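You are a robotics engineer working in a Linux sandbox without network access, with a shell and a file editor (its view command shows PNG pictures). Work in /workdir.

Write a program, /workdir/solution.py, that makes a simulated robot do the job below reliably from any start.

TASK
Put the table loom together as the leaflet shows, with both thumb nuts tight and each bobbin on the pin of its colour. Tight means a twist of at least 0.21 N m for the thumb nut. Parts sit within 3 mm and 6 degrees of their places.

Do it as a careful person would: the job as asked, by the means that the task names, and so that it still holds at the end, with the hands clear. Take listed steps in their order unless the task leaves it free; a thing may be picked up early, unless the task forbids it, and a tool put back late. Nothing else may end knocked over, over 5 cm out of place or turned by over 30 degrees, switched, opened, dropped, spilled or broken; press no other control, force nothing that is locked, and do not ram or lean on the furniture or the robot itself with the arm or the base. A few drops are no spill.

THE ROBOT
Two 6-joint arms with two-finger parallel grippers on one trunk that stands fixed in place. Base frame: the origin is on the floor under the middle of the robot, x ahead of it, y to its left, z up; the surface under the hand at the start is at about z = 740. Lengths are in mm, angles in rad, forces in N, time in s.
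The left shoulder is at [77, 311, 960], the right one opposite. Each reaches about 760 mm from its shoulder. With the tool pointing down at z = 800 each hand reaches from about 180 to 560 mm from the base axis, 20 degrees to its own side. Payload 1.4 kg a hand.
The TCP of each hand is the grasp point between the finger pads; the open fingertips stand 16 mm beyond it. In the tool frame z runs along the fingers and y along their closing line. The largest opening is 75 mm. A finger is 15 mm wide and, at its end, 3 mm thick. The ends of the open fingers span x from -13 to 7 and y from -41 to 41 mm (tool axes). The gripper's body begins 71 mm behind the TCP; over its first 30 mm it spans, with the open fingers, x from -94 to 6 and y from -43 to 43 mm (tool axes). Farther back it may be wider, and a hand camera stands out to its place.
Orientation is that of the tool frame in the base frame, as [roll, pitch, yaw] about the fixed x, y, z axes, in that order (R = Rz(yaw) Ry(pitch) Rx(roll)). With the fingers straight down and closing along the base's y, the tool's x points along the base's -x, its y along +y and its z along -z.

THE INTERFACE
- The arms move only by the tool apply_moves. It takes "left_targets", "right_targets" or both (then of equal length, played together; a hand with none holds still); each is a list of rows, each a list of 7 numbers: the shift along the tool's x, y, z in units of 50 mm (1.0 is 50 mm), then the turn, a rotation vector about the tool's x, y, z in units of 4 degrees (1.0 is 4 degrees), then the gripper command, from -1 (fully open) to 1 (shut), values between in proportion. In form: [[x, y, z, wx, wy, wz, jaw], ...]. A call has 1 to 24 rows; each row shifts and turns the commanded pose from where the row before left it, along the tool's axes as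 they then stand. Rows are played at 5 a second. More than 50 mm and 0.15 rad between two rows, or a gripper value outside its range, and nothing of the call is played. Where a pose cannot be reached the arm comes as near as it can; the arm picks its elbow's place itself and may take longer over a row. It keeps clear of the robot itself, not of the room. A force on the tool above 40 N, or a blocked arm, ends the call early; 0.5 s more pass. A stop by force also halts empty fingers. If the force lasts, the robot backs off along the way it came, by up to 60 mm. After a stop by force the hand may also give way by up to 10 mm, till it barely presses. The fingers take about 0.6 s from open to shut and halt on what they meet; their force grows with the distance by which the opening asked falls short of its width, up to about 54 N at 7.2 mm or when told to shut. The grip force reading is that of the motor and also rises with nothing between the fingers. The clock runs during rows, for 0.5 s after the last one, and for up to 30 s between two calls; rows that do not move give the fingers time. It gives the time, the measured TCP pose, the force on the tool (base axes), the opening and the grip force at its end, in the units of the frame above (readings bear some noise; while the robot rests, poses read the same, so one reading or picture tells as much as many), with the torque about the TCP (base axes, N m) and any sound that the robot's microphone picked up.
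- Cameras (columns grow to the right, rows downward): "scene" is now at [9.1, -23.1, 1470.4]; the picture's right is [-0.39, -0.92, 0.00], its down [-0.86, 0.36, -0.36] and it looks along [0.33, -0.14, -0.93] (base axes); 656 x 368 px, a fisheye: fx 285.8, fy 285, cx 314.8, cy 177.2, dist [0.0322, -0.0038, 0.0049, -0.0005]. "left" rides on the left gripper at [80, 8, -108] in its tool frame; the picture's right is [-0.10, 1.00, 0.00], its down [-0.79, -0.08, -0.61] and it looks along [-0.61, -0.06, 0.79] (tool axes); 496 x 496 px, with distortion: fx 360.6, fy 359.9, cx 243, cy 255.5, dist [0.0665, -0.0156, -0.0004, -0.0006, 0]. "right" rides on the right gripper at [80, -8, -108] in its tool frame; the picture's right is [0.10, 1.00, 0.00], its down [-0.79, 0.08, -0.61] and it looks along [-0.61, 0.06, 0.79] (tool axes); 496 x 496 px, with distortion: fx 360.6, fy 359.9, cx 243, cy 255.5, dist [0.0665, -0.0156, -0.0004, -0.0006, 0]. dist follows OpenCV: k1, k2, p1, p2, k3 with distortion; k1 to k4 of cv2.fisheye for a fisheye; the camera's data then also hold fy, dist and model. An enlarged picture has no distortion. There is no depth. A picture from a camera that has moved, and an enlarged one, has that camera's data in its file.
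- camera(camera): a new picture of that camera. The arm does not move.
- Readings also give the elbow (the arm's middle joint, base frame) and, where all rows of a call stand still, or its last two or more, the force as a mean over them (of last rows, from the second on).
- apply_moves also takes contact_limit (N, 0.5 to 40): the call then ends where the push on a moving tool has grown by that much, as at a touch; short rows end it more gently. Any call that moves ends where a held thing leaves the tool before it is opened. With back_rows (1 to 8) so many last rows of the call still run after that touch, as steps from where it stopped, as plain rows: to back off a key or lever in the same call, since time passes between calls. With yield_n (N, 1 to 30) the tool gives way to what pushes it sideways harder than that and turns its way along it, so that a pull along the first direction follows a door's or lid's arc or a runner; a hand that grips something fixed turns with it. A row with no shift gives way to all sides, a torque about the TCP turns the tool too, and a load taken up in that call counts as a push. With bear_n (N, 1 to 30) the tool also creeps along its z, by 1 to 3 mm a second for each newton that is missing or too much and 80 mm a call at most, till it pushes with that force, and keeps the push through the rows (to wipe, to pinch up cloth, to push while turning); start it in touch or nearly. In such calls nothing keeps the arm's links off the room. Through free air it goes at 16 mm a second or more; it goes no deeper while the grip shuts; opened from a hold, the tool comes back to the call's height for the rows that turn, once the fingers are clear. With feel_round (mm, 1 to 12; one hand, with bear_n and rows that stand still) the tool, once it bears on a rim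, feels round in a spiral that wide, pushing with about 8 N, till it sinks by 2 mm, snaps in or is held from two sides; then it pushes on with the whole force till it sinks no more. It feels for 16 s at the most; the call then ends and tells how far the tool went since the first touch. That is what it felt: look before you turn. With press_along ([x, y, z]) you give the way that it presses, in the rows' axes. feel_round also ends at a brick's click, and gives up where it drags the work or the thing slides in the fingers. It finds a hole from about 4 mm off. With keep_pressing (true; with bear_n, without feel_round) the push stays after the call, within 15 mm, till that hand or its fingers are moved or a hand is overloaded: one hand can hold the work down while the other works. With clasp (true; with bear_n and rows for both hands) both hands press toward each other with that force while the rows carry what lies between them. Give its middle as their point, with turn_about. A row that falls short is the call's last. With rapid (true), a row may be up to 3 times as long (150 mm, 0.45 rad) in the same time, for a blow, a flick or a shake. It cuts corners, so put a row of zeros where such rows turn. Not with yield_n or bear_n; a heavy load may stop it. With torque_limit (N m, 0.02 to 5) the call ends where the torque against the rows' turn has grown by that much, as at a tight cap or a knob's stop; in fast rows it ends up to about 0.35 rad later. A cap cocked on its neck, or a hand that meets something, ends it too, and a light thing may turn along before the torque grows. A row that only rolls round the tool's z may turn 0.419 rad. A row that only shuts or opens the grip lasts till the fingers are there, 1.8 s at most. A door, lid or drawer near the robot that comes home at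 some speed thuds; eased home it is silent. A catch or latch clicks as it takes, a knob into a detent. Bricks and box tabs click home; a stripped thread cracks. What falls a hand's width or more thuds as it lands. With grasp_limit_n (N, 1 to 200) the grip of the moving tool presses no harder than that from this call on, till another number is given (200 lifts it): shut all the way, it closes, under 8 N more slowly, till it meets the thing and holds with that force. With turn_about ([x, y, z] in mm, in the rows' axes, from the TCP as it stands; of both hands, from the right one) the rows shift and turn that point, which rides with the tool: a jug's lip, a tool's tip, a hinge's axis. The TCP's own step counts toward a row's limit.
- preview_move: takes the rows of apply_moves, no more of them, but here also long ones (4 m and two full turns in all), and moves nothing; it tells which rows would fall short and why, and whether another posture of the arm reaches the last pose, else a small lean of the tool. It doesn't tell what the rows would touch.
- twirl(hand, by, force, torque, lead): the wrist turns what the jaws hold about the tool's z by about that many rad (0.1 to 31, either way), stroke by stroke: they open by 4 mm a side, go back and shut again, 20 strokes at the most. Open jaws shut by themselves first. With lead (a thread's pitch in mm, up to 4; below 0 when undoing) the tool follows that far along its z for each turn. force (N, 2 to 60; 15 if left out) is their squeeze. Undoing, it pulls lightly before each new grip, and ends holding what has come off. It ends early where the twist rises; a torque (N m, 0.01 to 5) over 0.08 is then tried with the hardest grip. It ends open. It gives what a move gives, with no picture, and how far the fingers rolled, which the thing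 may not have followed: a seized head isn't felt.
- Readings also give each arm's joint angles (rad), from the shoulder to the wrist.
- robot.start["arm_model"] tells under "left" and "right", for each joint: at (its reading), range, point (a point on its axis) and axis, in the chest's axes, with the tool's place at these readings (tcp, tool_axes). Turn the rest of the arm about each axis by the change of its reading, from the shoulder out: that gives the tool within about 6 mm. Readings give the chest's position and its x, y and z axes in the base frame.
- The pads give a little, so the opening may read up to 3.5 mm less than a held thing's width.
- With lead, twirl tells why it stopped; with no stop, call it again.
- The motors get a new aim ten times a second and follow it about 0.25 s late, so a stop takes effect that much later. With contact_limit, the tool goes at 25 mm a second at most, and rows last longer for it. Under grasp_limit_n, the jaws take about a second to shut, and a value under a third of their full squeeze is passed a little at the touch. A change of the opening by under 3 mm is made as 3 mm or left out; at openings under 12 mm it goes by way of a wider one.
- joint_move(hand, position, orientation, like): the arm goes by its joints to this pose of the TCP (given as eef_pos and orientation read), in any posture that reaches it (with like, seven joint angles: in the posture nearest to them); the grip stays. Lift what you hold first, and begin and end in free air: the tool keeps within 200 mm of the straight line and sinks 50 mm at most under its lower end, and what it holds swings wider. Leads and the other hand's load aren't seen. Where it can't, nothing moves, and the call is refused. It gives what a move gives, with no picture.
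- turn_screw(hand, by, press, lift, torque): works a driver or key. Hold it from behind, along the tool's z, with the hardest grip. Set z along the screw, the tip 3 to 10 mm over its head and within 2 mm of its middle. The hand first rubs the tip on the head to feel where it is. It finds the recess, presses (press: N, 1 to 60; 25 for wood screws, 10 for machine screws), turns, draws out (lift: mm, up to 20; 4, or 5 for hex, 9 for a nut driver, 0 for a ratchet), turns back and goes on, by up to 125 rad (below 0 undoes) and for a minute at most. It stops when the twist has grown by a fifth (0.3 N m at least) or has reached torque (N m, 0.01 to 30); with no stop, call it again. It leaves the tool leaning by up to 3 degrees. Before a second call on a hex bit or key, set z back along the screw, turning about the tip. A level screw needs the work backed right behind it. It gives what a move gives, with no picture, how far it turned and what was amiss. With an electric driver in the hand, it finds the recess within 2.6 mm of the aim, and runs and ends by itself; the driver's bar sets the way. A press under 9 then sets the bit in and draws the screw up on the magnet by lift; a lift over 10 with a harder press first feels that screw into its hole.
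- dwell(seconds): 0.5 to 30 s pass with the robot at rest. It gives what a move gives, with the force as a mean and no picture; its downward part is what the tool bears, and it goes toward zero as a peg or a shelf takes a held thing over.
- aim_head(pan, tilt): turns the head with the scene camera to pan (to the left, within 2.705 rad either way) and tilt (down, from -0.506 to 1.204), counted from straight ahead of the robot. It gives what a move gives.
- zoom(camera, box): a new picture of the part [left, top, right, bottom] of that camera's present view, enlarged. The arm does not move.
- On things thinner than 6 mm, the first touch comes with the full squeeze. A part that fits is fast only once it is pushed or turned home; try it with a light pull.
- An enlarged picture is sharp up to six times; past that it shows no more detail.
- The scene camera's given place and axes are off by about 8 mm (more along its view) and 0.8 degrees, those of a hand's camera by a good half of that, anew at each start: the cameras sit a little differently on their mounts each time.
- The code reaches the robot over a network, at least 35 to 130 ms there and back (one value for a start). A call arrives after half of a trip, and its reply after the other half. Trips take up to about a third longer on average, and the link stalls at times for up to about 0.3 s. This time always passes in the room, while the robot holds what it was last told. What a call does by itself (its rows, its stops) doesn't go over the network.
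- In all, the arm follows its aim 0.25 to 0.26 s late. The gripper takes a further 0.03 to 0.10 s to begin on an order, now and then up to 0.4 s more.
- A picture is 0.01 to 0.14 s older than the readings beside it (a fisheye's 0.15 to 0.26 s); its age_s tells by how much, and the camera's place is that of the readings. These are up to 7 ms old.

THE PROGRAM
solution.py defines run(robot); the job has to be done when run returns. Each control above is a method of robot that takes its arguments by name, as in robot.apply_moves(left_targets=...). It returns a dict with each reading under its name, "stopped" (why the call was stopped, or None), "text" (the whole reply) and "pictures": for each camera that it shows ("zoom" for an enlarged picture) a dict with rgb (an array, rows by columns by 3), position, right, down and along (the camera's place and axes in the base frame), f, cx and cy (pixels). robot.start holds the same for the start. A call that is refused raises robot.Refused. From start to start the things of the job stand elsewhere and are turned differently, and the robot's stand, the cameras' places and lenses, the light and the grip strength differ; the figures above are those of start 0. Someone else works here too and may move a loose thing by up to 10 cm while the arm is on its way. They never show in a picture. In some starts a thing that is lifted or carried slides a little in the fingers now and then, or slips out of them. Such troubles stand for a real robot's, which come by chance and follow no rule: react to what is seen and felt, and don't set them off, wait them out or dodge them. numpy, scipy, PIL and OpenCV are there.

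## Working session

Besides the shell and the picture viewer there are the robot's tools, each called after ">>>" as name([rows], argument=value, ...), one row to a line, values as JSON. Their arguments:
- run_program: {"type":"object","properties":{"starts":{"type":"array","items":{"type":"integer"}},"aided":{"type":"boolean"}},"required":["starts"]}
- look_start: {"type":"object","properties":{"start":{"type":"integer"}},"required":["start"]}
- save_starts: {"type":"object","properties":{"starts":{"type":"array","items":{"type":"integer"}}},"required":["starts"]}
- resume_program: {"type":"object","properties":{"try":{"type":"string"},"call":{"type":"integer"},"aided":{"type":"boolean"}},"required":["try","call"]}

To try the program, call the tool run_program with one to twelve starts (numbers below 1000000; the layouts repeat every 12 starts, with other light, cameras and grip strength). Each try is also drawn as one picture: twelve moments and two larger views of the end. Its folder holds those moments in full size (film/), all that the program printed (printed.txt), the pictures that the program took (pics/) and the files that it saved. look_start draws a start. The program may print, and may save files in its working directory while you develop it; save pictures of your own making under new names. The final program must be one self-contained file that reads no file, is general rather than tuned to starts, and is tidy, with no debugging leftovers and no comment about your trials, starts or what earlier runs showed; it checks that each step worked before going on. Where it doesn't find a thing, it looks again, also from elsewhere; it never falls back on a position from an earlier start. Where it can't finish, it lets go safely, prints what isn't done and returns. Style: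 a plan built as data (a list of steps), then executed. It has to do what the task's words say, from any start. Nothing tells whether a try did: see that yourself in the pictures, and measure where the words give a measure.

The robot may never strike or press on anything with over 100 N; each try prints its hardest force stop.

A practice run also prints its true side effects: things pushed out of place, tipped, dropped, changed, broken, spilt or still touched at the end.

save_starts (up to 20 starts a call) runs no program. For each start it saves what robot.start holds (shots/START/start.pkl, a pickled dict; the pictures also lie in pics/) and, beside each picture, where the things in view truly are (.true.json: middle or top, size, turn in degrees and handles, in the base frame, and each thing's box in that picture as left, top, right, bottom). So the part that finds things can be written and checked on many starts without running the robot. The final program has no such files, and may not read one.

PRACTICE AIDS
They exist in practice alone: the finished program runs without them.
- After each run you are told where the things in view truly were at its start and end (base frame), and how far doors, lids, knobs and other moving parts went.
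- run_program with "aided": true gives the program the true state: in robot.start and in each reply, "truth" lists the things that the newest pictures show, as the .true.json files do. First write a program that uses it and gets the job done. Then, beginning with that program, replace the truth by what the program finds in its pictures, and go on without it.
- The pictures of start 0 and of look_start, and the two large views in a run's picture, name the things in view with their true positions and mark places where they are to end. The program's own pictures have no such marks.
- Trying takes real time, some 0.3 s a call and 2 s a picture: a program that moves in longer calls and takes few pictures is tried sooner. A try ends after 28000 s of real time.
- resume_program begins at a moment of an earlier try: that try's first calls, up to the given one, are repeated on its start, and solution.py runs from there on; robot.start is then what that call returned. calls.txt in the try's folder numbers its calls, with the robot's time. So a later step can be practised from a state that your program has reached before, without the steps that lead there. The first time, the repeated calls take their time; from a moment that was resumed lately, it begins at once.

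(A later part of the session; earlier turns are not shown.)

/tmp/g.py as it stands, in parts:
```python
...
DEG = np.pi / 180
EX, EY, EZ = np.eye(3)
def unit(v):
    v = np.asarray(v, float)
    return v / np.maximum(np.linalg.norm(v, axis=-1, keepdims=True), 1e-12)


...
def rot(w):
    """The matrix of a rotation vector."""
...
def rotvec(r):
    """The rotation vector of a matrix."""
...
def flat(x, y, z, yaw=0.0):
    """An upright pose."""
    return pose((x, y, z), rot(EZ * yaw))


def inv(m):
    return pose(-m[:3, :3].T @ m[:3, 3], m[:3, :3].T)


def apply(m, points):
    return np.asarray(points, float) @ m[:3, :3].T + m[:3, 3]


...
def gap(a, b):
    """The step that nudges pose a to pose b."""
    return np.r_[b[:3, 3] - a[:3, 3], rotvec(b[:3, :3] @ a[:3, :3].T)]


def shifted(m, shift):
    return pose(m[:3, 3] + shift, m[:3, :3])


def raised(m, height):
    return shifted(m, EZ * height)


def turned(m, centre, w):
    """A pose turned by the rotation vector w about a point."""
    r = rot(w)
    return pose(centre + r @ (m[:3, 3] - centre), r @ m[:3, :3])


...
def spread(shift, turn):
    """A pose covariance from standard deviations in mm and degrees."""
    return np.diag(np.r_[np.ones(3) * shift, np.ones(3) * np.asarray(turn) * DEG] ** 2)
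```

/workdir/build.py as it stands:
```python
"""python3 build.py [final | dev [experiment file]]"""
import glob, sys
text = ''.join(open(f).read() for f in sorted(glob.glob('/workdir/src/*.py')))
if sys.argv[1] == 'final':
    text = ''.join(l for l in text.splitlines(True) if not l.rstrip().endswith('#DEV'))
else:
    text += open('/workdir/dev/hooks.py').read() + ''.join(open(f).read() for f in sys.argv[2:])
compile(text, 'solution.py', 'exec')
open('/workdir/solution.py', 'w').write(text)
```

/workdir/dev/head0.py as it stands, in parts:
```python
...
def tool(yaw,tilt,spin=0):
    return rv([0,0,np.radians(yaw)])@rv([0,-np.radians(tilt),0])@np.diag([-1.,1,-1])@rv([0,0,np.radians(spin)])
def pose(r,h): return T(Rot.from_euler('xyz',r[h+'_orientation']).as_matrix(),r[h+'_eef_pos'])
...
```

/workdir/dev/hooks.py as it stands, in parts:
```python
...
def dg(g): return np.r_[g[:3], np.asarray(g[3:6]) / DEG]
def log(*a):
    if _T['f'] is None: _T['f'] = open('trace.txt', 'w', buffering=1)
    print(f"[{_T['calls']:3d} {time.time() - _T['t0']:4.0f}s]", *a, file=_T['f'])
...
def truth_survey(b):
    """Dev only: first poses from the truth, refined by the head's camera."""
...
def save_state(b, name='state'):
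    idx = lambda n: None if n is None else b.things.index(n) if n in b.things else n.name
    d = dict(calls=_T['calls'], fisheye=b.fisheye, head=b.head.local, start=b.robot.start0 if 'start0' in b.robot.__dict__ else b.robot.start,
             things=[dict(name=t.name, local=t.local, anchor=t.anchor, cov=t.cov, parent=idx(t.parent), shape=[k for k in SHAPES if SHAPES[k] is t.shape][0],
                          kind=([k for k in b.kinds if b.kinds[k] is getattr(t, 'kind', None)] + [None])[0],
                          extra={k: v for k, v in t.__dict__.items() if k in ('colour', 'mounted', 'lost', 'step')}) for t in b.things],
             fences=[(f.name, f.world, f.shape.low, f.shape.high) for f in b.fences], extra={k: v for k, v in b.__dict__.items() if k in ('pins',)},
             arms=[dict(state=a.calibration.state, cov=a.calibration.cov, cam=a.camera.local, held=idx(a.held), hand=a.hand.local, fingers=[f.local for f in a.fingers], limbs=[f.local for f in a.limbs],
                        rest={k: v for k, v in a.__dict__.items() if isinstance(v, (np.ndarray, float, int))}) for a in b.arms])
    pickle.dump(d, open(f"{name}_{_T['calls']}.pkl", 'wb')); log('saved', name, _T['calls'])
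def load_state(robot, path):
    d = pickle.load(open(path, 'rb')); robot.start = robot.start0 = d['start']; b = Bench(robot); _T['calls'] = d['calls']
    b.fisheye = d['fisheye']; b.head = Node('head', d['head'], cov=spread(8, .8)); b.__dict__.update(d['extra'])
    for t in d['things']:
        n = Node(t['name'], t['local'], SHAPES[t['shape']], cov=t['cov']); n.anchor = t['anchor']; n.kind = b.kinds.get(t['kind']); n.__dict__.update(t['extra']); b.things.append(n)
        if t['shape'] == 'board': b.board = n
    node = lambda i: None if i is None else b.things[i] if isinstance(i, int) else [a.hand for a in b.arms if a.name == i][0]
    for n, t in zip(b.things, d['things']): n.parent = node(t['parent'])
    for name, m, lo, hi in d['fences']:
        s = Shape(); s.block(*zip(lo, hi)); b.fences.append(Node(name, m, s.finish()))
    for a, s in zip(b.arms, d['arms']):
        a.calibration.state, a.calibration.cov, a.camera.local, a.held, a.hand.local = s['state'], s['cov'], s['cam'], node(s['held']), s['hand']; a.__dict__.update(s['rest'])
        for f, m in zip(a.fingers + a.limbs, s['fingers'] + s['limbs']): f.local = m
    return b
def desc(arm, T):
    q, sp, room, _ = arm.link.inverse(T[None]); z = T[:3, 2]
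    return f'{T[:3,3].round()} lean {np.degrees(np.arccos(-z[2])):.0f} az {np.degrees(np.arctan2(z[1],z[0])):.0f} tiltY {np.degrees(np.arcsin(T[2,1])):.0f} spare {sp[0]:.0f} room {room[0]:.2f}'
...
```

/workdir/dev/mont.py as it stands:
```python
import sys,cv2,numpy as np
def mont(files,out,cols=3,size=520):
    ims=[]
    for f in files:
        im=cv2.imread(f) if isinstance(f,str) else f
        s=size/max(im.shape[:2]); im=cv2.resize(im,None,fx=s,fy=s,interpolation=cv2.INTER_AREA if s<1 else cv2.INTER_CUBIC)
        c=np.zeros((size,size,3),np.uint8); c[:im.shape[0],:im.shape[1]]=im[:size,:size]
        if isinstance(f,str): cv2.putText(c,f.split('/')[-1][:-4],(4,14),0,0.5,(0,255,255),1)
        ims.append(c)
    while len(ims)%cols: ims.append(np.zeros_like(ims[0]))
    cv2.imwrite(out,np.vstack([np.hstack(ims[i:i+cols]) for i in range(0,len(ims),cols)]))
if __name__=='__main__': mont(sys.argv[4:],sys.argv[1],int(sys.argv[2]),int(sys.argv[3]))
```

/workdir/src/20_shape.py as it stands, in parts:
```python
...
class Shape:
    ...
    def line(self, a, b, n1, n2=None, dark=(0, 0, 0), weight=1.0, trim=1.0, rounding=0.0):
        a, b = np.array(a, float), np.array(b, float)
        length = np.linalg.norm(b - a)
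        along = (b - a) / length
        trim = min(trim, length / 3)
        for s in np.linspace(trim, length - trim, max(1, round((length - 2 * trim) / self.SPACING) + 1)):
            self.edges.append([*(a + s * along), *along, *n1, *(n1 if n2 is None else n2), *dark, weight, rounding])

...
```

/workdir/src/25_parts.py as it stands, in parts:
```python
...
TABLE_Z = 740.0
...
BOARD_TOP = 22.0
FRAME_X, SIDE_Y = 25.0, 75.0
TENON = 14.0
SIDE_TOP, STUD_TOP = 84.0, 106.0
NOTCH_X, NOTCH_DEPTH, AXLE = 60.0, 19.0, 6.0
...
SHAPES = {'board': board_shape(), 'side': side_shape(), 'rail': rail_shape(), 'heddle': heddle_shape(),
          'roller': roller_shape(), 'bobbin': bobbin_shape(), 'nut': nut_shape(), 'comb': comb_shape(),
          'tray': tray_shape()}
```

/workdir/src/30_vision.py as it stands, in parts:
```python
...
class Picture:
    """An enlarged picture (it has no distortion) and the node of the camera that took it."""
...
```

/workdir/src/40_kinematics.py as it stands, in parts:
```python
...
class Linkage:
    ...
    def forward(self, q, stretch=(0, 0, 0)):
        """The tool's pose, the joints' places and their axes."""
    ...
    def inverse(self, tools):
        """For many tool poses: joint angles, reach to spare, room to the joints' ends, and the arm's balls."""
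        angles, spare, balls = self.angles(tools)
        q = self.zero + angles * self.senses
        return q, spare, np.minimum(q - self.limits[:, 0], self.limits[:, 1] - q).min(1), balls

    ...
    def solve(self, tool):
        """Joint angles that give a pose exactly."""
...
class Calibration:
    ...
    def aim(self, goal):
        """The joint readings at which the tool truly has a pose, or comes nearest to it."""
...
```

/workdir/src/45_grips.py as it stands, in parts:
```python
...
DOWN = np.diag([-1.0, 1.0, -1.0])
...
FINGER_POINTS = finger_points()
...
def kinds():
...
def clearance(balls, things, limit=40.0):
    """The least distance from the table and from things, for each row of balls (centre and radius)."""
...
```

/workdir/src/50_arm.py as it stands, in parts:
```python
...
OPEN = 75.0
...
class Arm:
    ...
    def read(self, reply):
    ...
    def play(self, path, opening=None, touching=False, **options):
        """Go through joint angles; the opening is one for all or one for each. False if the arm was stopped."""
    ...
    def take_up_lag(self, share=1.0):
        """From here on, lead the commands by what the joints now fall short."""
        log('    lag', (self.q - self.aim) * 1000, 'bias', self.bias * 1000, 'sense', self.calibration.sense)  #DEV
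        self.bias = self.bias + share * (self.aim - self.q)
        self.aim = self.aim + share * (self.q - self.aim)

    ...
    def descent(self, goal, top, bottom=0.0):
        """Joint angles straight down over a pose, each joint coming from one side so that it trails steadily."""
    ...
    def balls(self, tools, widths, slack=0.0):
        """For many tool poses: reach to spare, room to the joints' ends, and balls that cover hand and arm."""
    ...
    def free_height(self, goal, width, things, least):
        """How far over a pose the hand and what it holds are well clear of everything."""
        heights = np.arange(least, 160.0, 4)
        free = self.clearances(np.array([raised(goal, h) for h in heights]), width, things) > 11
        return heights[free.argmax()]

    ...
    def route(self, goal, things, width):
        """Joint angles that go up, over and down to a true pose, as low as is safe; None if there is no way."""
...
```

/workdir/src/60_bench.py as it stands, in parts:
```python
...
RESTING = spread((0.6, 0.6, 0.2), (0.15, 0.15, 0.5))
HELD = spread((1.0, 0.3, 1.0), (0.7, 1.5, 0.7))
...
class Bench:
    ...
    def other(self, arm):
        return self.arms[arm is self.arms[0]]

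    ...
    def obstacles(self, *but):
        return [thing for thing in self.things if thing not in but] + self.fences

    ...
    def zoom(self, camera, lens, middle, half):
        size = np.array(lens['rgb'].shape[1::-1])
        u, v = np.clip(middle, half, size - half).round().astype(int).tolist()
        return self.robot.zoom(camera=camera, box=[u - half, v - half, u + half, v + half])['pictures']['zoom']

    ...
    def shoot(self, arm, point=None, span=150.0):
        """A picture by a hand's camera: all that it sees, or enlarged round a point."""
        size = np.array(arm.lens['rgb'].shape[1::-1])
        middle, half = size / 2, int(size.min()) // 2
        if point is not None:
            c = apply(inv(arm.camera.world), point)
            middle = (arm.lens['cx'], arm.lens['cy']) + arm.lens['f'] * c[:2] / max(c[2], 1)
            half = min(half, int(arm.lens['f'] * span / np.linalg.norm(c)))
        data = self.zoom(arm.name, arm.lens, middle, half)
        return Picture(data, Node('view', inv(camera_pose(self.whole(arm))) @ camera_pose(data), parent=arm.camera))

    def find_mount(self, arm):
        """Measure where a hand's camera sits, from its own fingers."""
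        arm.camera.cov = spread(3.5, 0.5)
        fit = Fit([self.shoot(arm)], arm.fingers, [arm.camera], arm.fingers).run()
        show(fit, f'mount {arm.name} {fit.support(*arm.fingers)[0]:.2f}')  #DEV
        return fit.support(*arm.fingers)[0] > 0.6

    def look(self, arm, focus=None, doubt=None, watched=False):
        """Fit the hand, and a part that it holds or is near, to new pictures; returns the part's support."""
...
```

```bash
cd /workdir && python3 - <<'E'
s=open('src/60_bench.py').read()
old=s[s.index("        data = self.zoom(arm.name"):s.index("    def find_mount")]
s=s.replace(old,"        return Picture(self.zoom(arm.name, arm.lens, middle, half), arm.camera)\n\n")
open('src/60_bench.py','w').write(s)
E
cat > src/70_builder.py <<'E'


# ---------------------------------------------------------------------------
# Picking and placing
# ---------------------------------------------------------------------------

class Setback(Exception):
    """Something did not go as meant; the step is begun again from what is then seen."""


class Seat:
    """Where a part is to sit: on what (None: the table), how deep it goes in, and the half sizes of a tight mouth."""

    def __init__(self, base, local, depth=0.0, mouth=None):
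        self.base, self.local, self.depth, self.mouth = base, local, depth, mouth

    @property
    def world(self):
        return self.local if self.base is None else self.base.world @ self.local

    def alike(self, turn):
        return Seat(self.base, self.local @ turn, self.depth, self.mouth)


class Leg:
    """One carrying of a part: the arm, the grip's number, the part's alike turn for it, and the seat."""

    def __init__(self, price, arm, grip, turn, seat):
        self.price, self.arm, self.grip, self.turn, self.seat = price, arm, grip, turn, seat


class Builder:
    PICK_SLACK, PLACE_SLACK = 6.0, 2.5
    REGRIP_PRICE = 1.5

    def __init__(self, bench):
        self.bench = bench

    # -- choosing --

    def rate(self, arm, part, where, slack, rise):
        """For each grip of a part at a pose: the price of its easiest alike turn, and that turn."""
        kind = part.kind
        tools = where @ kind.alike[:, None] @ kind.grips[None]
        prices = arm.prices(tools.reshape(-1, 4, 4), np.tile(kind.widths, len(kind.alike)), slack,
                            self.bench.obstacles(part), rise).reshape(len(kind.alike), -1)
        return prices.min(0), kind.alike[prices.argmin(0)]

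    def best_leg(self, part, picks, seat):
        legs = []
        for arm, (pick, turns) in zip(self.bench.arms, picks):
            if np.isfinite(pick).any():
                put, ends = self.rate(arm, part, seat.world, self.PLACE_SLACK, seat.depth + 22)
                prices = pick + put + part.kind.prices
                i = prices.argmin()
                legs.append(Leg(prices[i], arm, i, turns[i], seat.alike(ends[i])))
        return min(legs, key=lambda leg: leg.price, default=Leg(np.inf, *[None] * 4))

    def next_leg(self, part, seat, stages):
        """The first leg of the easiest way to a seat: straight there, or by a place to grip anew."""
        def picks(where):
            return [self.rate(arm, part, where, self.PICK_SLACK, 35) for arm in self.bench.arms]

        first = picks(part.world)
        best = self.best_leg(part, first, seat)
        log(f'  direct {best.price:.1f}')  #DEV
        for stage in stages if best.price > 2 * self.REGRIP_PRICE + 2 else ():
            leg = self.best_leg(part, first, stage)
            if leg.price + self.REGRIP_PRICE < best.price:
                leg.price += self.REGRIP_PRICE + self.best_leg(part, picks(stage.world), seat).price
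                best = min(best, leg, key=lambda each: each.price)
        if not np.isfinite(best.price):
            raise Setback(f'no grip brings the {part.name} to its place')
        log(f'  leg {best.price:.1f} {best.arm.name} pick', desc(best.arm, part.world @ best.turn @ part.kind.grips[best.grip]), 'put', desc(best.arm, best.seat.world @ part.kind.grips[best.grip]), 'grip', part.kind.grips[best.grip][:3, 3])  #DEV
        return best

    # -- moving --

    def go(self, arm, path, opening=None, **options):
        if not arm.play(path, opening, **options):
            raise Setback(arm.stopped)

    def around(self, arm):
        return self.bench.obstacles(arm.held) + self.bench.other(arm).body

    def way(self, arm, goal, width):
        path = arm.route(goal, self.around(arm), max(arm.width, width))
        if path is None:
            raise Setback('there is no free way')
        return path

    def arrive(self, arm, goal, least, opening=None):
        """Go over a pose, as low as is well clear of everything; returns that height."""
        width = opening or arm.width
        height = arm.free_height(goal, width, self.around(arm), least)
        path = self.way(arm, raised(goal, height + 18), width)
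        self.go(arm, path, opening)
        self.go(arm, arm.descent(goal, height + 18, height))
        arm.take_up_lag()
        return height

    def park(self, arm):
        """Stand aside, with the camera on the loom."""
        if arm.parked:
            return
        target = self.bench.board.at + (15, 0, 60)
        eye = np.array([385, 0.5 * target[1] + arm.side * 410, 1030])
        sight = unit(target - eye)
        across = unit(np.cross(EZ, sight))
        axes = np.array([np.cross(across, sight), across, sight]).T @ rot(EY * 22 * DEG)
        goal = pose(eye - axes @ arm.camera.local[:3, 3], axes)
        log('  park', desc(arm, goal))  #DEV
        self.go(arm, self.way(arm, goal, OPEN), OPEN)
        arm.parked = True
        self.bench.look(arm)

    def slack(self, arm, tool, width, part, most):
        """How far the fingers can open on each side of a part."""
        things = self.bench.obstacles(part)
        for slack in np.arange(most, 2.9, -1.0):
            if clearance(arm.balls(tool[None], width, slack)[2][:, :2 * len(FINGER_POINTS)], things).min() > 1.2:
                return slack
        return self.PLACE_SLACK

    # -- picking --

    def pick(self, arm, part, grip):
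        bench, held, width = self.bench, part.kind.grips[grip], part.kind.widths[grip]
        opening = width + 2 * max(self.PICK_SLACK, self.slack(arm, part.world @ held, width, part, 9))
        height = self.arrive(arm, part.world @ held, 20, opening)
        bench.look(arm, part, spread((2, 2, 0.3), (0.2, 0.2, 2)))
        for attempt in range(3):
            self.go(arm, arm.descent(part.world @ held, height))
            bench.look(arm, part)
            off = gap(part.world @ held, arm.hand.local)
            log('  at grip, off', dg(off))  #DEV
            if abs(off[2]) < 1.6 and np.linalg.norm(off[:3]) < 3:
                break
            arm.take_up_lag()
            height = 16
        off = inv(held) @ inv(part.world) @ arm.hand.local
        self.go(arm, [arm.aim] * 3, 0.0)
        log('  width', arm.width, 'of', width)  #DEV
        if abs(arm.width - width + 1) > 3.5:
            raise Setback('the grip missed')
        part.parent, arm.held = arm.hand, part
        part.anchor = part.local = inv(held @ pose(off[:3, 3] * (1, 0, 1), rot(rotvec(off[:3, :3]) * EY)))
        part.cov = HELD
        self.go(arm, arm.line(raised(arm.aimed, 32), step=8))
        bench.look(arm, part)

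    # -- placing --

    def dipped(self, arm, seat):
        """The poses by which a part enters a tight mouth: tilted, one corner dips in and is drawn into the mouth's."""
        half, axes = np.array(seat.mouth, float), self.bench.board.world[:3, :3]
        way = np.sign((seat.world[:3, 3] - arm.link.points[0]) @ axes)[:2]
        corner = seat.world[:3, 3] + axes @ np.r_[way * half, 0]
        tilt = way * np.clip(0.65 / half, 2.2 * DEG, 7 * DEG)

        def at(x, y, z, share, yaw=0.0):
            leaning = turned(seat.world, corner, share * axes @ (-tilt[1], tilt[0], 0))
            leaning = turned(leaning, seat.world[:3, 3], EZ * yaw * DEG)
            return shifted(leaning, axes @ np.r_[way * (x, y), seat.depth + z])
        return [at(*row) for row in (
            (-2, -2, 5, 1), (-2, -2, 1, 1), (-2, -2, -3, 1), (-2, -2, -7, 1), (-2, 3, -7, 1), (-2, 7, -7, 1), (-2, 9, -7, 1),
            (0, 9, -7, 1), (2, 9, -8, 1), (3.5, 8, -8, 1), (3, 7, -9, 0.66), (2, 5, -10, 0.33), (1, 3, -11, 0),
            (0, 0, -13, 0, 1), (0, -2, -15, 0, -1), (0, 0, -18, 0), (0, 0, -22, 0))]

    def lowered(self, seat):
        """The poses by which a part goes into a seat that leads it."""
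        return [raised(seat.world, h) for h in np.arange(seat.depth + 5, -8, -4.0)]

    def place(self, arm, seat):
        bench, part = self.bench, arm.held

        def tools():
            return [m @ inv(part.local) for m in (self.dipped(arm, seat) if seat.mouth else self.lowered(seat))]

        height = self.arrive(arm, tools()[0], 14)
        bench.look(arm, part, spread(2, 3), watched=True)
        for attempt in range(8):
            self.go(arm, arm.descent(tools()[0], height))
            arm.take_up_lag()
            bench.look(arm, part, watched=True)
            off = gap(tools()[0] @ part.local, part.world)
            log('  over seat, off', dg(off), truth_of(bench, part))  #DEV
            height = 18
            if np.abs(off[:2]).max() > 1.2 + 0.2 * attempt or np.abs(off[3:]).max() > DEG:
                continue
            self.go(arm, [arm.calibration.aim(m) for m in tools()[1:]], touching=True)
            off = gap(seat.world, part.world)
            log('  pressed, off', dg(off), 'F', arm.force)  #DEV
            if off[2] < 3.5:
                return self.release(arm, seat)
            self.go(arm, arm.line(raised(tools()[0], height), step=8))
        raise Setback(f'the {part.name} does not go in')

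    def release(self, arm, seat):
        """Let a part go where it sits, and rise from it."""
        part, here = arm.held, arm.hand.local
        opening = arm.width + 2 * self.slack(arm, here, arm.width, part, 8)
        rest = arm.calibration.aim(here)
        self.go(arm, [rest] * 5, [0, 0, opening, opening, opening], touching=True)
        arm.held, part.parent = None, seat.base
        part.anchor = part.local = seat.local
        part.cov = RESTING
        height = arm.free_height(here, opening, self.around(arm), 24)
        self.go(arm, arm.line(raised(here, height + 6), step=10))
        self.bench.look(arm, part, spread(2, 2), watched=True)
        log('  released, off', dg(gap(seat.world, part.world)), truth_of(self.bench, part))  #DEV

    def carry(self, part, seat, stages):
        """Bring a part to a seat."""
        for _ in range(3):
            leg = self.next_leg(part, seat, stages)
            self.park(self.bench.other(leg.arm))
            part.anchor = part.local = part.local @ leg.turn
            self.pick(leg.arm, part, leg.grip)
            self.place(leg.arm, leg.seat)
            if np.linalg.norm(leg.seat.world[:3, 3] - seat.world[:3, 3]) < 1:
                return
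        raise Setback(f'the {part.name} does not get to its place')
E
cat > src/90_plan.py <<'E'


# ---------------------------------------------------------------------------
# The plan, in the leaflet's order
# ---------------------------------------------------------------------------

SUNK = BOARD_TOP - TENON
ROLLER_Z = SUNK + SIDE_TOP - NOTCH_DEPTH + AXLE
ACROSS = 90 * DEG

PLAN = [
    dict(name='right side', part='side', on='board', at=flat(FRAME_X, -SIDE_Y, SUNK), depth=TENON, mouth=(65, 8)),
    dict(name='left side', part='side', on='board', at=flat(FRAME_X, SIDE_Y, SUNK), depth=TENON, mouth=(65, 8)),
    dict(name='heddle', part='heddle', on='board', at=flat(FRAME_X, 0, SUNK, ACROSS), depth=TENON, mouth=(5, 60)),
    dict(name='warp roller', part='warp roller', on='board', at=flat(FRAME_X + NOTCH_X, 0, ROLLER_Z, ACROSS),
         depth=NOTCH_DEPTH),
    dict(name='kilim roller', part='kilim roller', on='board', at=flat(FRAME_X - NOTCH_X, 0, ROLLER_Z, ACROSS),
         depth=NOTCH_DEPTH),
    dict(name='right rail', part='rail', on='right side', at=flat(0, 0, SIDE_TOP), depth=STUD_TOP - SIDE_TOP),
    dict(name='left rail', part='rail', on='left side', at=flat(0, 0, SIDE_TOP), depth=STUD_TOP - SIDE_TOP),
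]
E
cat >> dev/hooks.py <<'E'
def truth_of(b, part):
    """truth minus estimate, of the part's middle"""
    key = [k for k in SHAPES if SHAPES[k] is part.shape][0]; mid = apply(part.world, part.shape.middle)
    ts = [t for t in b.robot.last.get('truth') or [] if key in t['name']]
    if not ts: return ''
    t = min(ts, key=lambda t: np.linalg.norm(np.array(t['centre']) - mid))
    return f"truth-est {np.array(t['centre']) - mid}"
def do_steps(b, B, names, save=True):
    done = {t.step: t for t in b.things if getattr(t, 'step', None)}; done['board'] = b.board
    for step in PLAN:
        if step['name'] in done or (names and step['name'] not in names): continue
        log('STEP', step['name'])
        seat = Seat(done[step['on']], step['at'], step['depth'], step.get('mouth'))
        parts = [t for t in b.things if t.kind is b.kinds[step['part']] and not getattr(t, 'step', None)]
        part = min(parts, key=lambda t: np.linalg.norm(t.at - seat.world[:3, 3]))
        stages = [Seat(b.board, flat(FRAME_X - NOTCH_X, 0, ROLLER_Z, ACROSS), NOTCH_DEPTH)] if 'warp' in step['name'] else [] if 'roller' in step['name'] else [Seat(None, flat(380, 0, TABLE_Z, a * DEG)) for a in (0, 30, -30)]
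        B.carry(part, seat, stages); part.step = step['name']; done[step['name']] = part
        if save: save_state(b)
E
python3 - <<'E'
s=open('/workdir/dev/hooks.py').read()
s=s.replace("held=idx(a.held), hand=","held=idx(a.held), sense=a.calibration.sense, hand=")
s=s.replace("a.__dict__.update(s['rest'])","a.__dict__.update(s['rest']); a.calibration.sense = s['sense']")
s=s.replace("idx = lambda n: None if n is None","idx = lambda n: None if n is None")
open('/workdir/dev/hooks.py','w').write(s)
E
cat > dev/e3.py <<'E'
def experiment(R):
    b = Bench(R); truth_survey(b); B = Builder(b)
    for a in b.arms: b.find_mount(a)
    for a in b.arms: B.park(a)
    save_state(b)
    do_steps(b, B, ['right side', 'left side', 'heddle'])
E
python3 build.py dev dev/e3.py
```

```text
(no output)
```

>>> run_program(starts=[0,4], aided=true)

```text
start 0: the program ran to its end; ended at 51 s after 34 calls; force stops 0; side effects: loom side1 is still touched; picture: runs/013_start0/film.png
truly, at the start (base frame, mm): loom side middle [560.0, 295.0, 797.0], turned -90.0 degrees; top rail middle [560.0, 195.0, 750.0], turned -90.0 degrees; loom side middle [560.0, 245.0, 797.0], turned -90.0 degrees; top rail middle [560.0, 145.0, 750.0], turned -90.0 degrees; kilim roller middle [585.0, -322.0, 760.0], turned -91.0 degrees; warp roller middle [648.0, -323.0, 760.0], turned -91.0 degrees; slatted heddle middle [560.0, 95.0, 803.0], turned 0.0 degrees; weaving comb middle [483.0, -411.0, 790.0], turned -1.0 degrees; red bobbin middle [519.0, -353.0, 766.0], turned -91.0 degrees; blue bobbin middle [521.0, -229.0, 766.0], turned -91.0 degrees; yellow bobbin middle [520.0, -291.0, 766.0], turned -91.0 degrees; thumb nut middle [458.0, -261.0, 751.0], turned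 89.0 degrees; thumb nut middle [458.0, -326.0, 751.0], turned 89.0 degrees; red yarn tray middle [554.0, -322.0, 747.0], turned -91.0 degrees; yellow t-shirt middle [635.0, 434.0, 775.0], its own corners (two of the hem, then the upper outer ends) [[656.0, 344.0, 754.0], [669.0, 429.0, 742.0], [707.0, 504.0, 741.0], [545.0, 395.0, 744.0]], the middle of its top edge [594.0, 520.0, 744.0], 22% lying open; orange napkin middle [619.0, -567.0, 758.0], its own corners [[627.0, -548.0, 741.0], [721.0, -593.0, 741.0], [531.0, -557.0, 780.0], [483.0, -553.0, 741.0]], 22% lying open
truly, at the end (base frame, mm): loom side middle [560.0, 295.0, 797.0], turned -90.0 degrees; top rail middle [560.0, 195.0, 750.0], turned -90.0 degrees; loom side middle [604.0, -137.0, 816.0], turned -87.0 degrees; top rail middle [560.0, 145.0, 750.0], turned -90.0 degrees; kilim roller middle [585.0, -322.0, 760.0], turned -91.0 degrees; warp roller middle [648.0, -323.0, 760.0], turned -91.0 degrees; slatted heddle middle [560.0, 95.0, 803.0], turned 0.0 degrees; weaving comb middle [483.0, -411.0, 790.0], turned -1.0 degrees; red bobbin middle [519.0, -353.0, 766.0], turned -91.0 degrees; blue bobbin middle [521.0, -229.0, 766.0], turned -91.0 degrees; yellow bobbin middle [520.0, -291.0, 766.0], turned -91.0 degrees; thumb nut middle [458.0, -261.0, 751.0], turned 89.0 degrees; thumb nut middle [458.0, -326.0, 751.0], turned 89.0 degrees; loom board middle [585.0, -70.0, 766.0], turned -90.0 degrees; red yarn tray middle [554.0, -322.0, 747.0], turned -91.0 degrees; loom leaflet middle [830.0, -33.0, 873.0], turned -90.0 degrees
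CRASH 1354, in place
    self.go(arm, arm.descent(tools()[0], height))
    ~~~~~~~^^^^^^^^^^^^^^^^^^^^^^^^^^^^^^^^^^^^^^
  File "solution.py", line 1252, in go
    raise Setback(arm.stopped)
<run_path>.Setback: stopped in row 15 (left hand): the arm was blocked; the commanded pose is now the measured one

start 4: the program ran to its end; ended at 13 s after 11 calls; force stops 0; side effects: none; picture: runs/013_start4/film.png
truly, at the start (base frame, mm): loom side middle [560.0, 245.0, 797.0], turned -90.0 degrees; top rail middle [560.0, 145.0, 750.0], turned -90.0 degrees; loom side middle [560.0, 195.0, 797.0], turned -90.0 degrees; top rail middle [560.0, 95.0, 750.0], turned -90.0 degrees; kilim roller middle [587.0, -381.0, 760.0], turned -90.0 degrees; warp roller middle [650.0, -381.0, 760.0], turned -90.0 degrees; slatted heddle middle [560.0, 45.0, 803.0], turned 0.0 degrees; weaving comb middle [486.0, -471.0, 790.0], turned 0.0 degrees; red bobbin middle [540.0, -395.0, 766.0], turned -179.0 degrees; blue bobbin middle [523.0, -289.0, 766.0], turned -90.0 degrees; yellow bobbin middle [522.0, -351.0, 766.0], turned -90.0 degrees; thumb nut middle [461.0, -321.0, 751.0], turned 90.0 degrees; thumb nut middle [460.0, -386.0, 751.0], turned 90.0 degrees; yellow t-shirt middle [635.0, 384.0, 775.0], its own corners (two of the hem, then the upper outer ends) [[656.0, 294.0, 754.0], [669.0, 379.0, 742.0], [707.0, 454.0, 741.0], [545.0, 345.0, 744.0]], the middle of its top edge [594.0, 470.0, 744.0], 22% lying open; red yarn tray middle [556.0, -381.0, 747.0], turned -90.0 degrees
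truly, at the end (base frame, mm): loom side middle [560.0, 245.0, 797.0], turned -90.0 degrees; top rail middle [560.0, 145.0, 750.0], turned -90.0 degrees; loom side middle [560.0, 195.0, 797.0], turned -90.0 degrees; top rail middle [560.0, 95.0, 750.0], turned -90.0 degrees; kilim roller middle [587.0, -381.0, 760.0], turned -90.0 degrees; warp roller middle [650.0, -381.0, 760.0], turned -90.0 degrees; slatted heddle middle [560.0, 45.0, 803.0], turned 0.0 degrees; weaving comb middle [486.0, -471.0, 790.0], turned 0.0 degrees; red bobbin middle [540.0, -395.0, 766.0], turned -179.0 degrees; blue bobbin middle [523.0, -289.0, 766.0], turned -90.0 degrees; yellow bobbin middle [522.0, -351.0, 766.0], turned -90.0 degrees; thumb nut middle [461.0, -321.0, 751.0], turned 90.0 degrees; thumb nut middle [460.0, -386.0, 751.0], turned 90.0 degrees; red yarn tray middle [556.0, -381.0, 747.0], turned -90.0 degrees; red frame tray middle [560.0, 145.0, 747.0], turned -90.0 degrees; yellow t-shirt middle [635.0, 384.0, 775.0], its own corners (two of the hem, then the upper outer ends) [[656.0, 294.0, 754.0], [669.0, 379.0, 742.0], [707.0, 454.0, 741.0], [545.0, 345.0, 744.0]], the middle of its top edge [594.0, 470.0, 744.0], 22% lying open
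CRASH 301, in pick
    height = self.arrive(arm, part.world @ held, 20, opening)
  File "solution.py", line 1267, in arrive
    path = self.way(arm, raised(goal, height + 18), width)
  File "solution.py", line 1260, in way
    raise Setback('there is no free way')
<run_path>.Setback: there is no free way
```

```bash
cd /workdir; for d in $(ls -d runs/* | tail -2); do echo $d; grep -v '  lag ' $d/trace.txt | cut -c1-200; done
```

```text
runs/013_start0
[  5   14s]   p001 survey
[  6   18s]   p002 mount left 0.98
[  7   20s]   p003 mount right 0.95
[  7   20s]   park [ 434.  253. 1007.] lean 43 az -64 tiltY 0 spare 117 room 0.50
[  9   27s]   p004 look left hand [-1.9  3.9  5.5  0.2 -1.9  1.1] rest [  0.8 582.6]
[  9   27s]   park [ 440. -327. 1003.] lean 40 az 60 tiltY 0 spare 97 room 0.36
[ 11   34s]   p005 look right hand [ 3.4  1.3  4.6  1.8 -0.6  0.4] rest [  0.7 656.8]
[ 11   34s] saved state 11
[ 11   34s] STEP right side
[ 11   34s]   direct 2.3
[ 11   34s]   leg 2.3 left pick [517. 245. 810.] lean 68 az -0 tiltY -0 spare 279 room 0.48 put [ 567. -145.  814.] lean 67 az 0 tiltY 0 spare 20 room 0.75 grip [-43.4   0.   66.1]
[ 14   45s]   p006 look left hand [-4.4 -3.6  2.8 -1.1 -0.1 -0.5] rest [  0.8 364.8] loom side [-0.1  0.  -0.  -0.  -0.   0.3] [ 0.9 91. ]
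[ 16   49s]   p007 look left hand [-0.6 -0.4  0.3  0.  -0.2 -0. ] rest [  0.8 541.3] loom side [ 0.  -0.2  0.   0.   0.  -0.3] [  0.7 180. ]
[ 16   49s]   at grip, off [ 1.2 -0.2  1.   0.2  0.1  0.2]
[ 17   53s]   width 15.6 of 16.0
[ 19   57s]   p008 look left hand [ 0.2  0.3 -0.6  0.1  0.1 -0. ] rest [  0.8 483.9] loom side [-0.1  0.  -0.2  0.3  0.5  0.1] [  0.9 167. ]
[ 24   82s]   p009 look left hand [-2.  -1.4 -3.1  0.6 -0.3 -0.3] rest [  0.8 713.3] loom side [ 0.5 -0.3 -0.5  0.1  0.2 -0.2] [  0.8 387.4]
[ 27   89s]   p010 look left hand [-0.9  0.3 -1.1  0.1  0.1 -0. ] rest [  0.5 654.3] loom side [ 0.3  0.  -0.3  0.1  0.2  0.4] [  0.5 382.4]
[ 27   89s]   over seat, off [-2.5  1.6  6.3 -0.2 -0.2  0.1] truth-est [ -0.3   0.6 -12.2]
[ 30   96s]   p011 look left hand [ 1.4  0.8  1.4 -0.  -0.2 -0. ] rest [  0.8 756.5] loom side [-0.8 -0.1  0.6 -0.1 -0.6 -0.5] [  0.8 383.4]
[ 30   96s]   over seat, off [-7.7 11.8 -5.4  1.6  0.2  0.6] truth-est [0.6 0.3 0.6]
[ 33  104s]   p012 look left hand [ 1.3 -0.7  2.8 -0.2 -0.2 -0. ] rest [  0.5 719.4] loom side [-2.3 -0.2  1.7  0.1 -1.9 -0. ] [  0.7 351.4]
[ 33  104s]   over seat, off [ -2.9  10.3 -10.2   1.5  -1.9   0.4] truth-est [-0.9 -2.4  2.4]
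[ 34  111s]   STOPPED left: stopped in row 15 (left hand): the arm was blocked; the commanded pose is now the measured one F [-1.   1.8  2.5]
[ 34  111s] Traceback (most recent call last):
  File "solution.py", line 1498, in run
    try: (globals().get('experiment') or _run)(R)
         ~~~~~~~~~~~~~~~~~~~~~~~~~~~~~~~~~~~~~^^^
  File "solution.py", line 1526, in experiment
    do_steps(b, B, ['right side', 'left side', 'heddle'])
    ~~~~~~~~^^^^^^^^^^^^^^^^^^^^^^^^^^^^^^^^^^^^^^^^^^^^^
  File "solution.py", line 1519, in do_steps
    B.carry(part, seat, stages); part.step = step['name']; done[step['name']] = part
    ~~~~~~~^^^^^^^^^^^^^^^^^^^^
  File "solution.py", line 1391, in carry
    self.place(leg.arm, leg.seat)
    ~~~~~~~~~~^^^^^^^^^^^^^^^^^^^
  File "solution.py", line 1354, in place
    self.go(arm, arm.descent(tools()[0], height))
    ~~~~~~~^^^^^^^^^^^^^^^^^^^^^^^^^^^^^^^^^^^^^^
  File "solution.py", line 1252, in go
    raise Setback(arm.stopped)
<run_path>.Setback: stopped in row 15 (left hand): the arm was blocked; the commanded pose is now the measured one

[ 34  111s] end; robot time 102 cpu 10 clock 50.8
runs/013_start4
[  5   14s]   p001 survey
[  6   17s]   p002 mount left 0.94
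[  7   18s]   p003 mount right 0.88
[  7   18s]   park [ 436.  224. 1003.] lean 44 az -65 tiltY 0 spare 123 room 0.58
[  9   25s]   p004 look left hand [ 1.2  3.1  4.5  0.2 -1.6 -0.3] rest [  0.7 546.5]
[  9   25s]   park [ 445. -355.  998.] lean 39 az 58 tiltY 0 spare 88 room 0.32
[ 11   32s]   p005 look right hand [-2.6  4.  -1.9  3.2  6.2 -3.4] rest [  0.8 725.7]
[ 11   32s] saved state 11
[ 11   32s] STEP right side
[ 11   32s]   direct 3.0
[ 11   32s]   leg 3.0 right pick [478. 195. 814.] lean 67 az 0 tiltY -0 spare 24 room 0.60 put [ 527. -195.  818.] lean 68 az 0 tiltY 0 spare 257 room 0.59 grip [-82.4   0.   70.1]
[ 11   32s] Traceback (most recent call last):
  File "solution.py", line 1498, in run
    try: (globals().get('experiment') or _run)(R)
         ~~~~~~~~~~~~~~~~~~~~~~~~~~~~~~~~~~~~~^^^
  File "solution.py", line 1526, in experiment
    do_steps(b, B, ['right side', 'left side', 'heddle'])
    ~~~~~~~~^^^^^^^^^^^^^^^^^^^^^^^^^^^^^^^^^^^^^^^^^^^^^
  File "solution.py", line 1519, in do_steps
    B.carry(part, seat, stages); part.step = step['name']; done[step['name']] = part
    ~~~~~~~^^^^^^^^^^^^^^^^^^^^
  File "solution.py", line 1390, in carry
    self.pick(leg.arm, part, leg.grip)
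    ~~~~~~~~~^^^^^^^^^^^^^^^^^^^^^^^^^
  File "solution.py", line 1301, in pick
    height = self.arrive(arm, part.world @ held, 20, opening)
  File "solution.py", line 1267, in arrive
    path = self.way(arm, raised(goal, height + 18), width)
  File "solution.py", line 1260, in way
    raise Setback('there is no free way')
<run_path>.Setback: there is no free way

[ 11   32s] end; robot time 27 cpu 5 clock None
```

```bash
cd /workdir && grep '  lag ' runs/013_start0/trace.txt | cut -c1-200; cat runs/013_start0/calls.txt | tail -15; ls -la --time-style=full-iso runs/013_start*/trace.txt;  python3 dev/mont.py /tmp/m.png 3 600 runs/013_start0/ov/p005.jpg runs/013_start0/ov/p009.jpg runs/013_start0/ov/p0091.jpg runs/013_start0/ov/p010.jpg runs/013_start0/ov/p0101.jpg runs/013_start0/ov/p0111.jpg
```

```text
[ 13   43s]     lag [ 0.6  1.   4.9 -5.2  0.6  2.4] bias [0. 0. 0. 0. 0. 0.] sense [ 1.  1.  1. -1.  1.  1.]
[ 22   79s]     lag [  0.8 -24.8  65.5 -15.1 -16.1  -7.5] bias [-0.6 -1.  -4.9  5.2 -0.6 -2.4] sense [-1.  -1.   1.  -1.  -1.  -0.9]
[ 25   86s]     lag [   0.3   21.3 -106.4   20.9    8.1    4.6] bias [ -1.4  23.7 -70.4  20.2  15.5   5.1] sense [-1.  1. -1.  1. -1. -1.]
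[ 28   93s]     lag [ 4.7 12.6  0.3 25.  15.3 -2.2] bias [-1.7  2.5 36.  -0.7  7.4  0.5] sense [-0.9 -1.   1.  -1.  -0.9 -0.7]
[ 31  100s]     lag [   4.   -81.6   17.6 -111.8   22.9   -3.8] bias [ -6.4 -10.1  35.7 -25.7  -7.9   2.7] sense [-0.9  1.   1.   1.  -1.  -1. ]
20 32.6 s apply_moves
21 34.6 s apply_moves
22 36.6 s apply_moves
23 36.7 s zoom
24 36.8 s zoom
25 39.3 s apply_moves
26 39.4 s zoom
27 39.5 s zoom
28 42.0 s apply_moves
29 42.1 s zoom
30 42.2 s zoom
31 45.8 s apply_moves
32 45.8 s zoom
33 45.9 s zoom
34 50.8 s apply_moves
-rw-r--r-- 1 agent agent 3833 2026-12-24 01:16:59.779581501 +0000 runs/013_start0/trace.txt
-rw-r--r-- 1 agent agent 1700 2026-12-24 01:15:45.075578771 +0000 runs/013_start4/trace.txt
```

View /tmp/m.png

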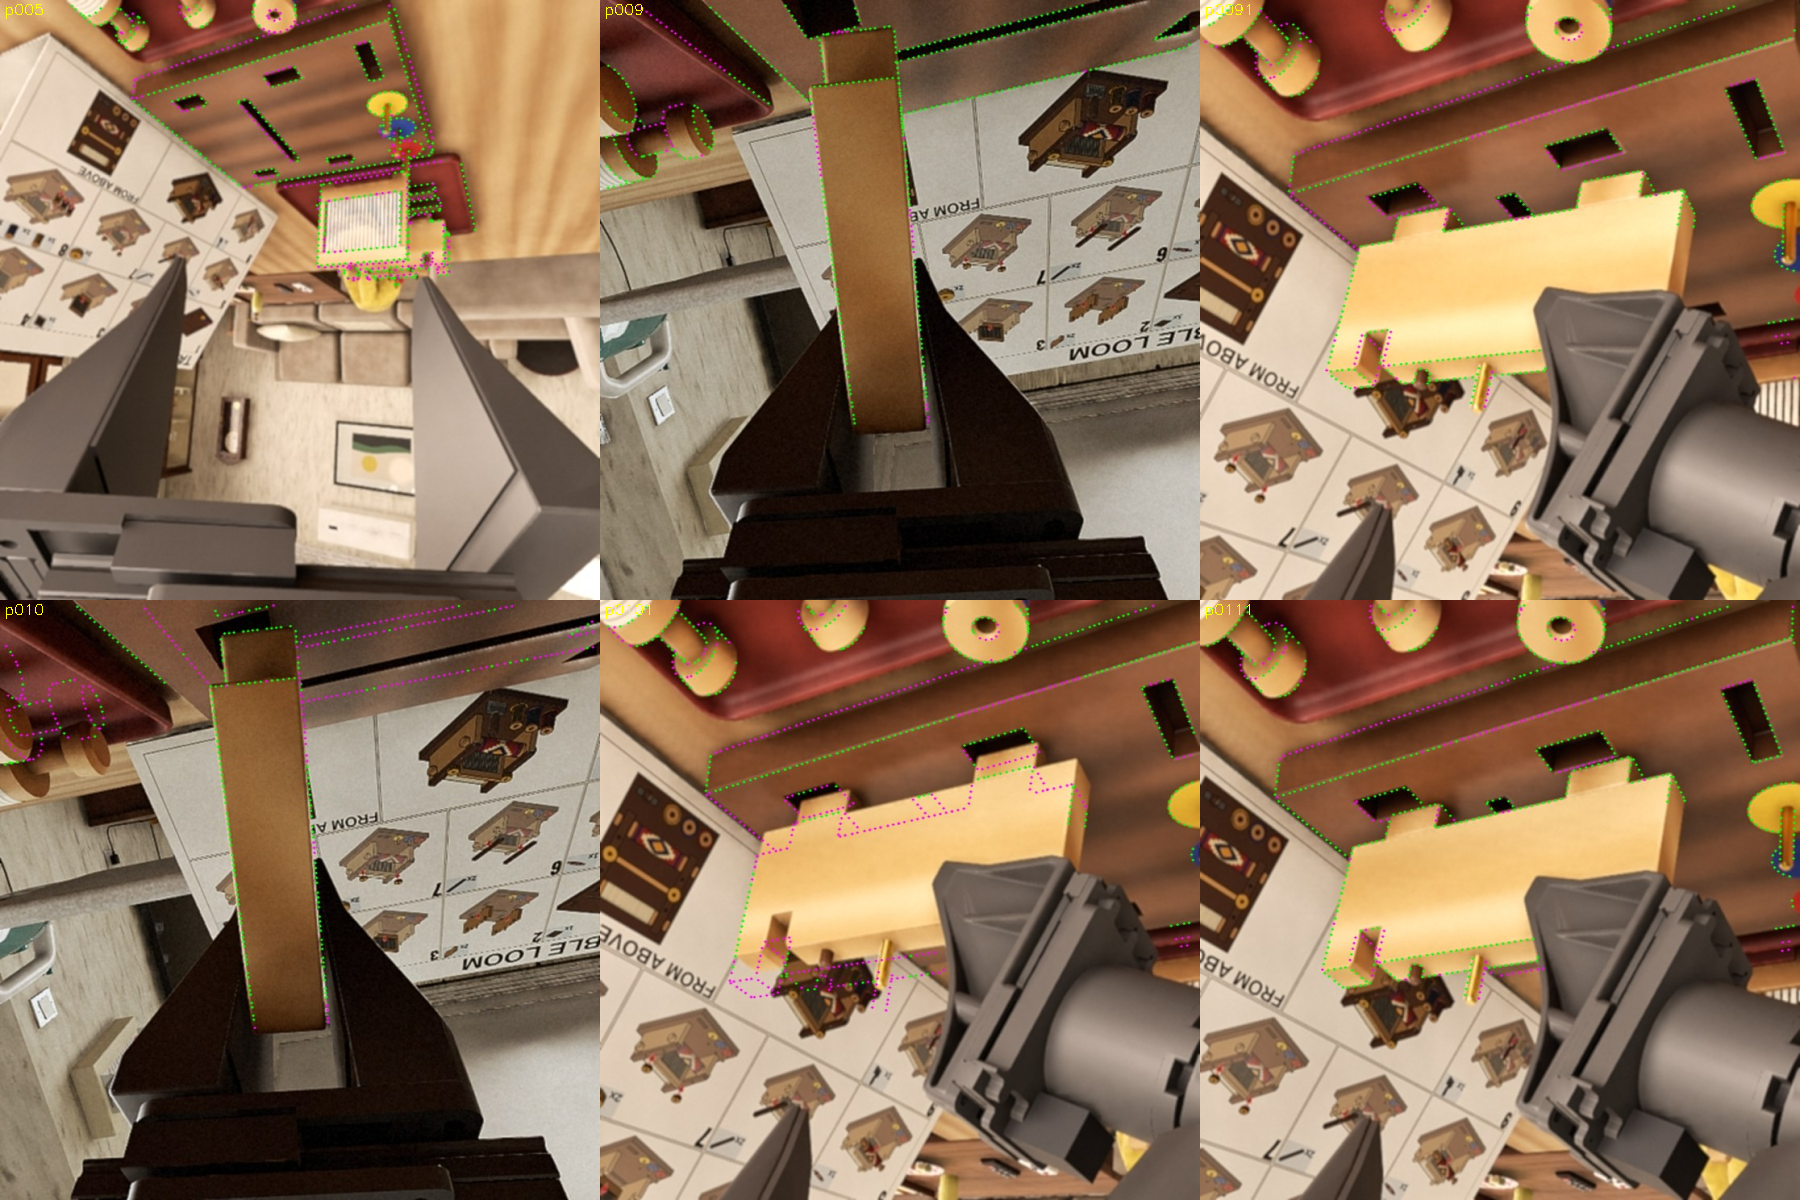

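```bash
cd /workdir && cat > dev/e4.py <<'E'
def experiment(R):
    b = Bench(R); L = b.arms[0]; B = Builder(b)
    frame = rot(EZ * 0) @ rot(-EY * 65 * DEG) @ DOWN
    def goal(spare, z=930):
        T = pose((500, -60, z), frame)
        for _ in range(60): T = shifted(T, np.array([.75, -.66, 0]) * (L.link.inverse(T[None])[1][0] - spare) * .6)
        return L.link.inverse(T[None])[0][0]
    a = goal(90); L.play(list(np.linspace(L.aim, a, 22)))
    for sp in (70, 50, 40, 30, 22, 15, 10, 6, 3, 10, 22, 40, 10, 30):
        q = goal(sp); L.play(list(np.linspace(L.aim, q, 4)[1:])); l0 = (L.q - L.aim) * 1000; c0 = R.last['clock']; e0 = dg(gap(L.aimed, L.hand.local))
        L.read(R.dwell(seconds=1.5)); log(sp, 'bend', round(q[2] - L.link.zero[2], 2), c0, l0, e0[:3], 'later', (L.q - L.aim) * 1000, dg(gap(L.aimed, L.hand.local))[:3], R.last['stopped'])
    log(R.last['text'])
    # joint_move
    T = L.link.forward(goal(60))[0]; t = time.time()
    r = R.joint_move(hand='left', position=T[:3, 3].tolist(), orientation=Rotation.from_matrix(T[:3, :3]).as_euler('xyz').tolist()); L.read(r); log('joint_move', r['clock'], time.time() - t, (L.q - goal(60)) * 1000, r['text'][-300:])
    L.command = T; L.aim = goal(60); q0 = L.q
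    L.play([L.aim] * 2, touching=True); log('after', (L.q - L.aim) * 1000)
    T = pose((300, 450, 1000), DOWN); t = time.time()
    r = R.joint_move(hand='left', position=T[:3, 3].tolist(), orientation=Rotation.from_matrix(T[:3, :3]).as_euler('xyz').tolist()); L.read(r); log('joint_move', r['clock'], time.time() - t, (L.q - L.link.solve(T)) * 1000)
E
python3 build.py dev dev/e4.py
```

```text
(no output)
```

>>> run_program(starts=[0], aided=true)

```text
start 0: the program ran to its end; ended at 56 s after 32 calls; force stops 0; side effects: none; picture: runs/014_start0/film.png
truly, at the start (base frame, mm): loom side middle [560.0, 295.0, 797.0], turned -90.0 degrees; top rail middle [560.0, 195.0, 750.0], turned -90.0 degrees; loom side middle [560.0, 245.0, 797.0], turned -90.0 degrees; top rail middle [560.0, 145.0, 750.0], turned -90.0 degrees; kilim roller middle [585.0, -322.0, 760.0], turned -91.0 degrees; warp roller middle [648.0, -323.0, 760.0], turned -91.0 degrees; slatted heddle middle [560.0, 95.0, 803.0], turned 0.0 degrees; weaving comb middle [483.0, -411.0, 790.0], turned -1.0 degrees; red bobbin middle [519.0, -353.0, 766.0], turned -91.0 degrees; blue bobbin middle [521.0, -229.0, 766.0], turned -91.0 degrees; yellow bobbin middle [520.0, -291.0, 766.0], turned -91.0 degrees; thumb nut middle [458.0, -261.0, 751.0], turned 89.0 degrees; thumb nut middle [458.0, -326.0, 751.0], turned 89.0 degrees; red yarn tray middle [554.0, -322.0, 747.0], turned -91.0 degrees; yellow t-shirt middle [635.0, 434.0, 775.0], its own corners (two of the hem, then the upper outer ends) [[656.0, 344.0, 754.0], [669.0, 429.0, 742.0], [707.0, 504.0, 741.0], [545.0, 395.0, 744.0]], the middle of its top edge [594.0, 520.0, 744.0], 22% lying open; orange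 napkin middle [619.0, -567.0, 758.0], its own corners [[627.0, -548.0, 741.0], [721.0, -593.0, 741.0], [531.0, -557.0, 780.0], [483.0, -553.0, 741.0]], 22% lying open
truly, at the end (base frame, mm): loom side middle [560.0, 295.0, 797.0], turned -90.0 degrees; top rail middle [560.0, 195.0, 750.0], turned -90.0 degrees; loom side middle [560.0, 245.0, 797.0], turned -90.0 degrees; top rail middle [560.0, 145.0, 750.0], turned -90.0 degrees; kilim roller middle [585.0, -322.0, 760.0], turned -91.0 degrees; warp roller middle [648.0, -323.0, 760.0], turned -91.0 degrees; slatted heddle middle [560.0, 95.0, 803.0], turned 0.0 degrees; weaving comb middle [483.0, -411.0, 790.0], turned -1.0 degrees; red bobbin middle [519.0, -353.0, 766.0], turned -91.0 degrees; blue bobbin middle [521.0, -229.0, 766.0], turned -91.0 degrees; yellow bobbin middle [520.0, -291.0, 766.0], turned -91.0 degrees; thumb nut middle [458.0, -261.0, 751.0], turned 89.0 degrees; thumb nut middle [458.0, -326.0, 751.0], turned 89.0 degrees; red yarn tray middle [554.0, -322.0, 747.0], turned -91.0 degrees; yellow t-shirt middle [635.0, 434.0, 775.0], its own corners (two of the hem, then the upper outer ends) [[656.0, 344.0, 754.0], [669.0, 429.0, 742.0], [707.0, 504.0, 741.0], [545.0, 395.0, 744.0]], the middle of its top edge [594.0, 520.0, 744.0], 22% lying open; orange napkin middle [619.0, -567.0, 758.0], its own corners [[627.0, -548.0, 741.0], [721.0, -593.0, 741.0], [531.0, -557.0, 780.0], [483.0, -553.0, 741.0]], 22% lying open
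```

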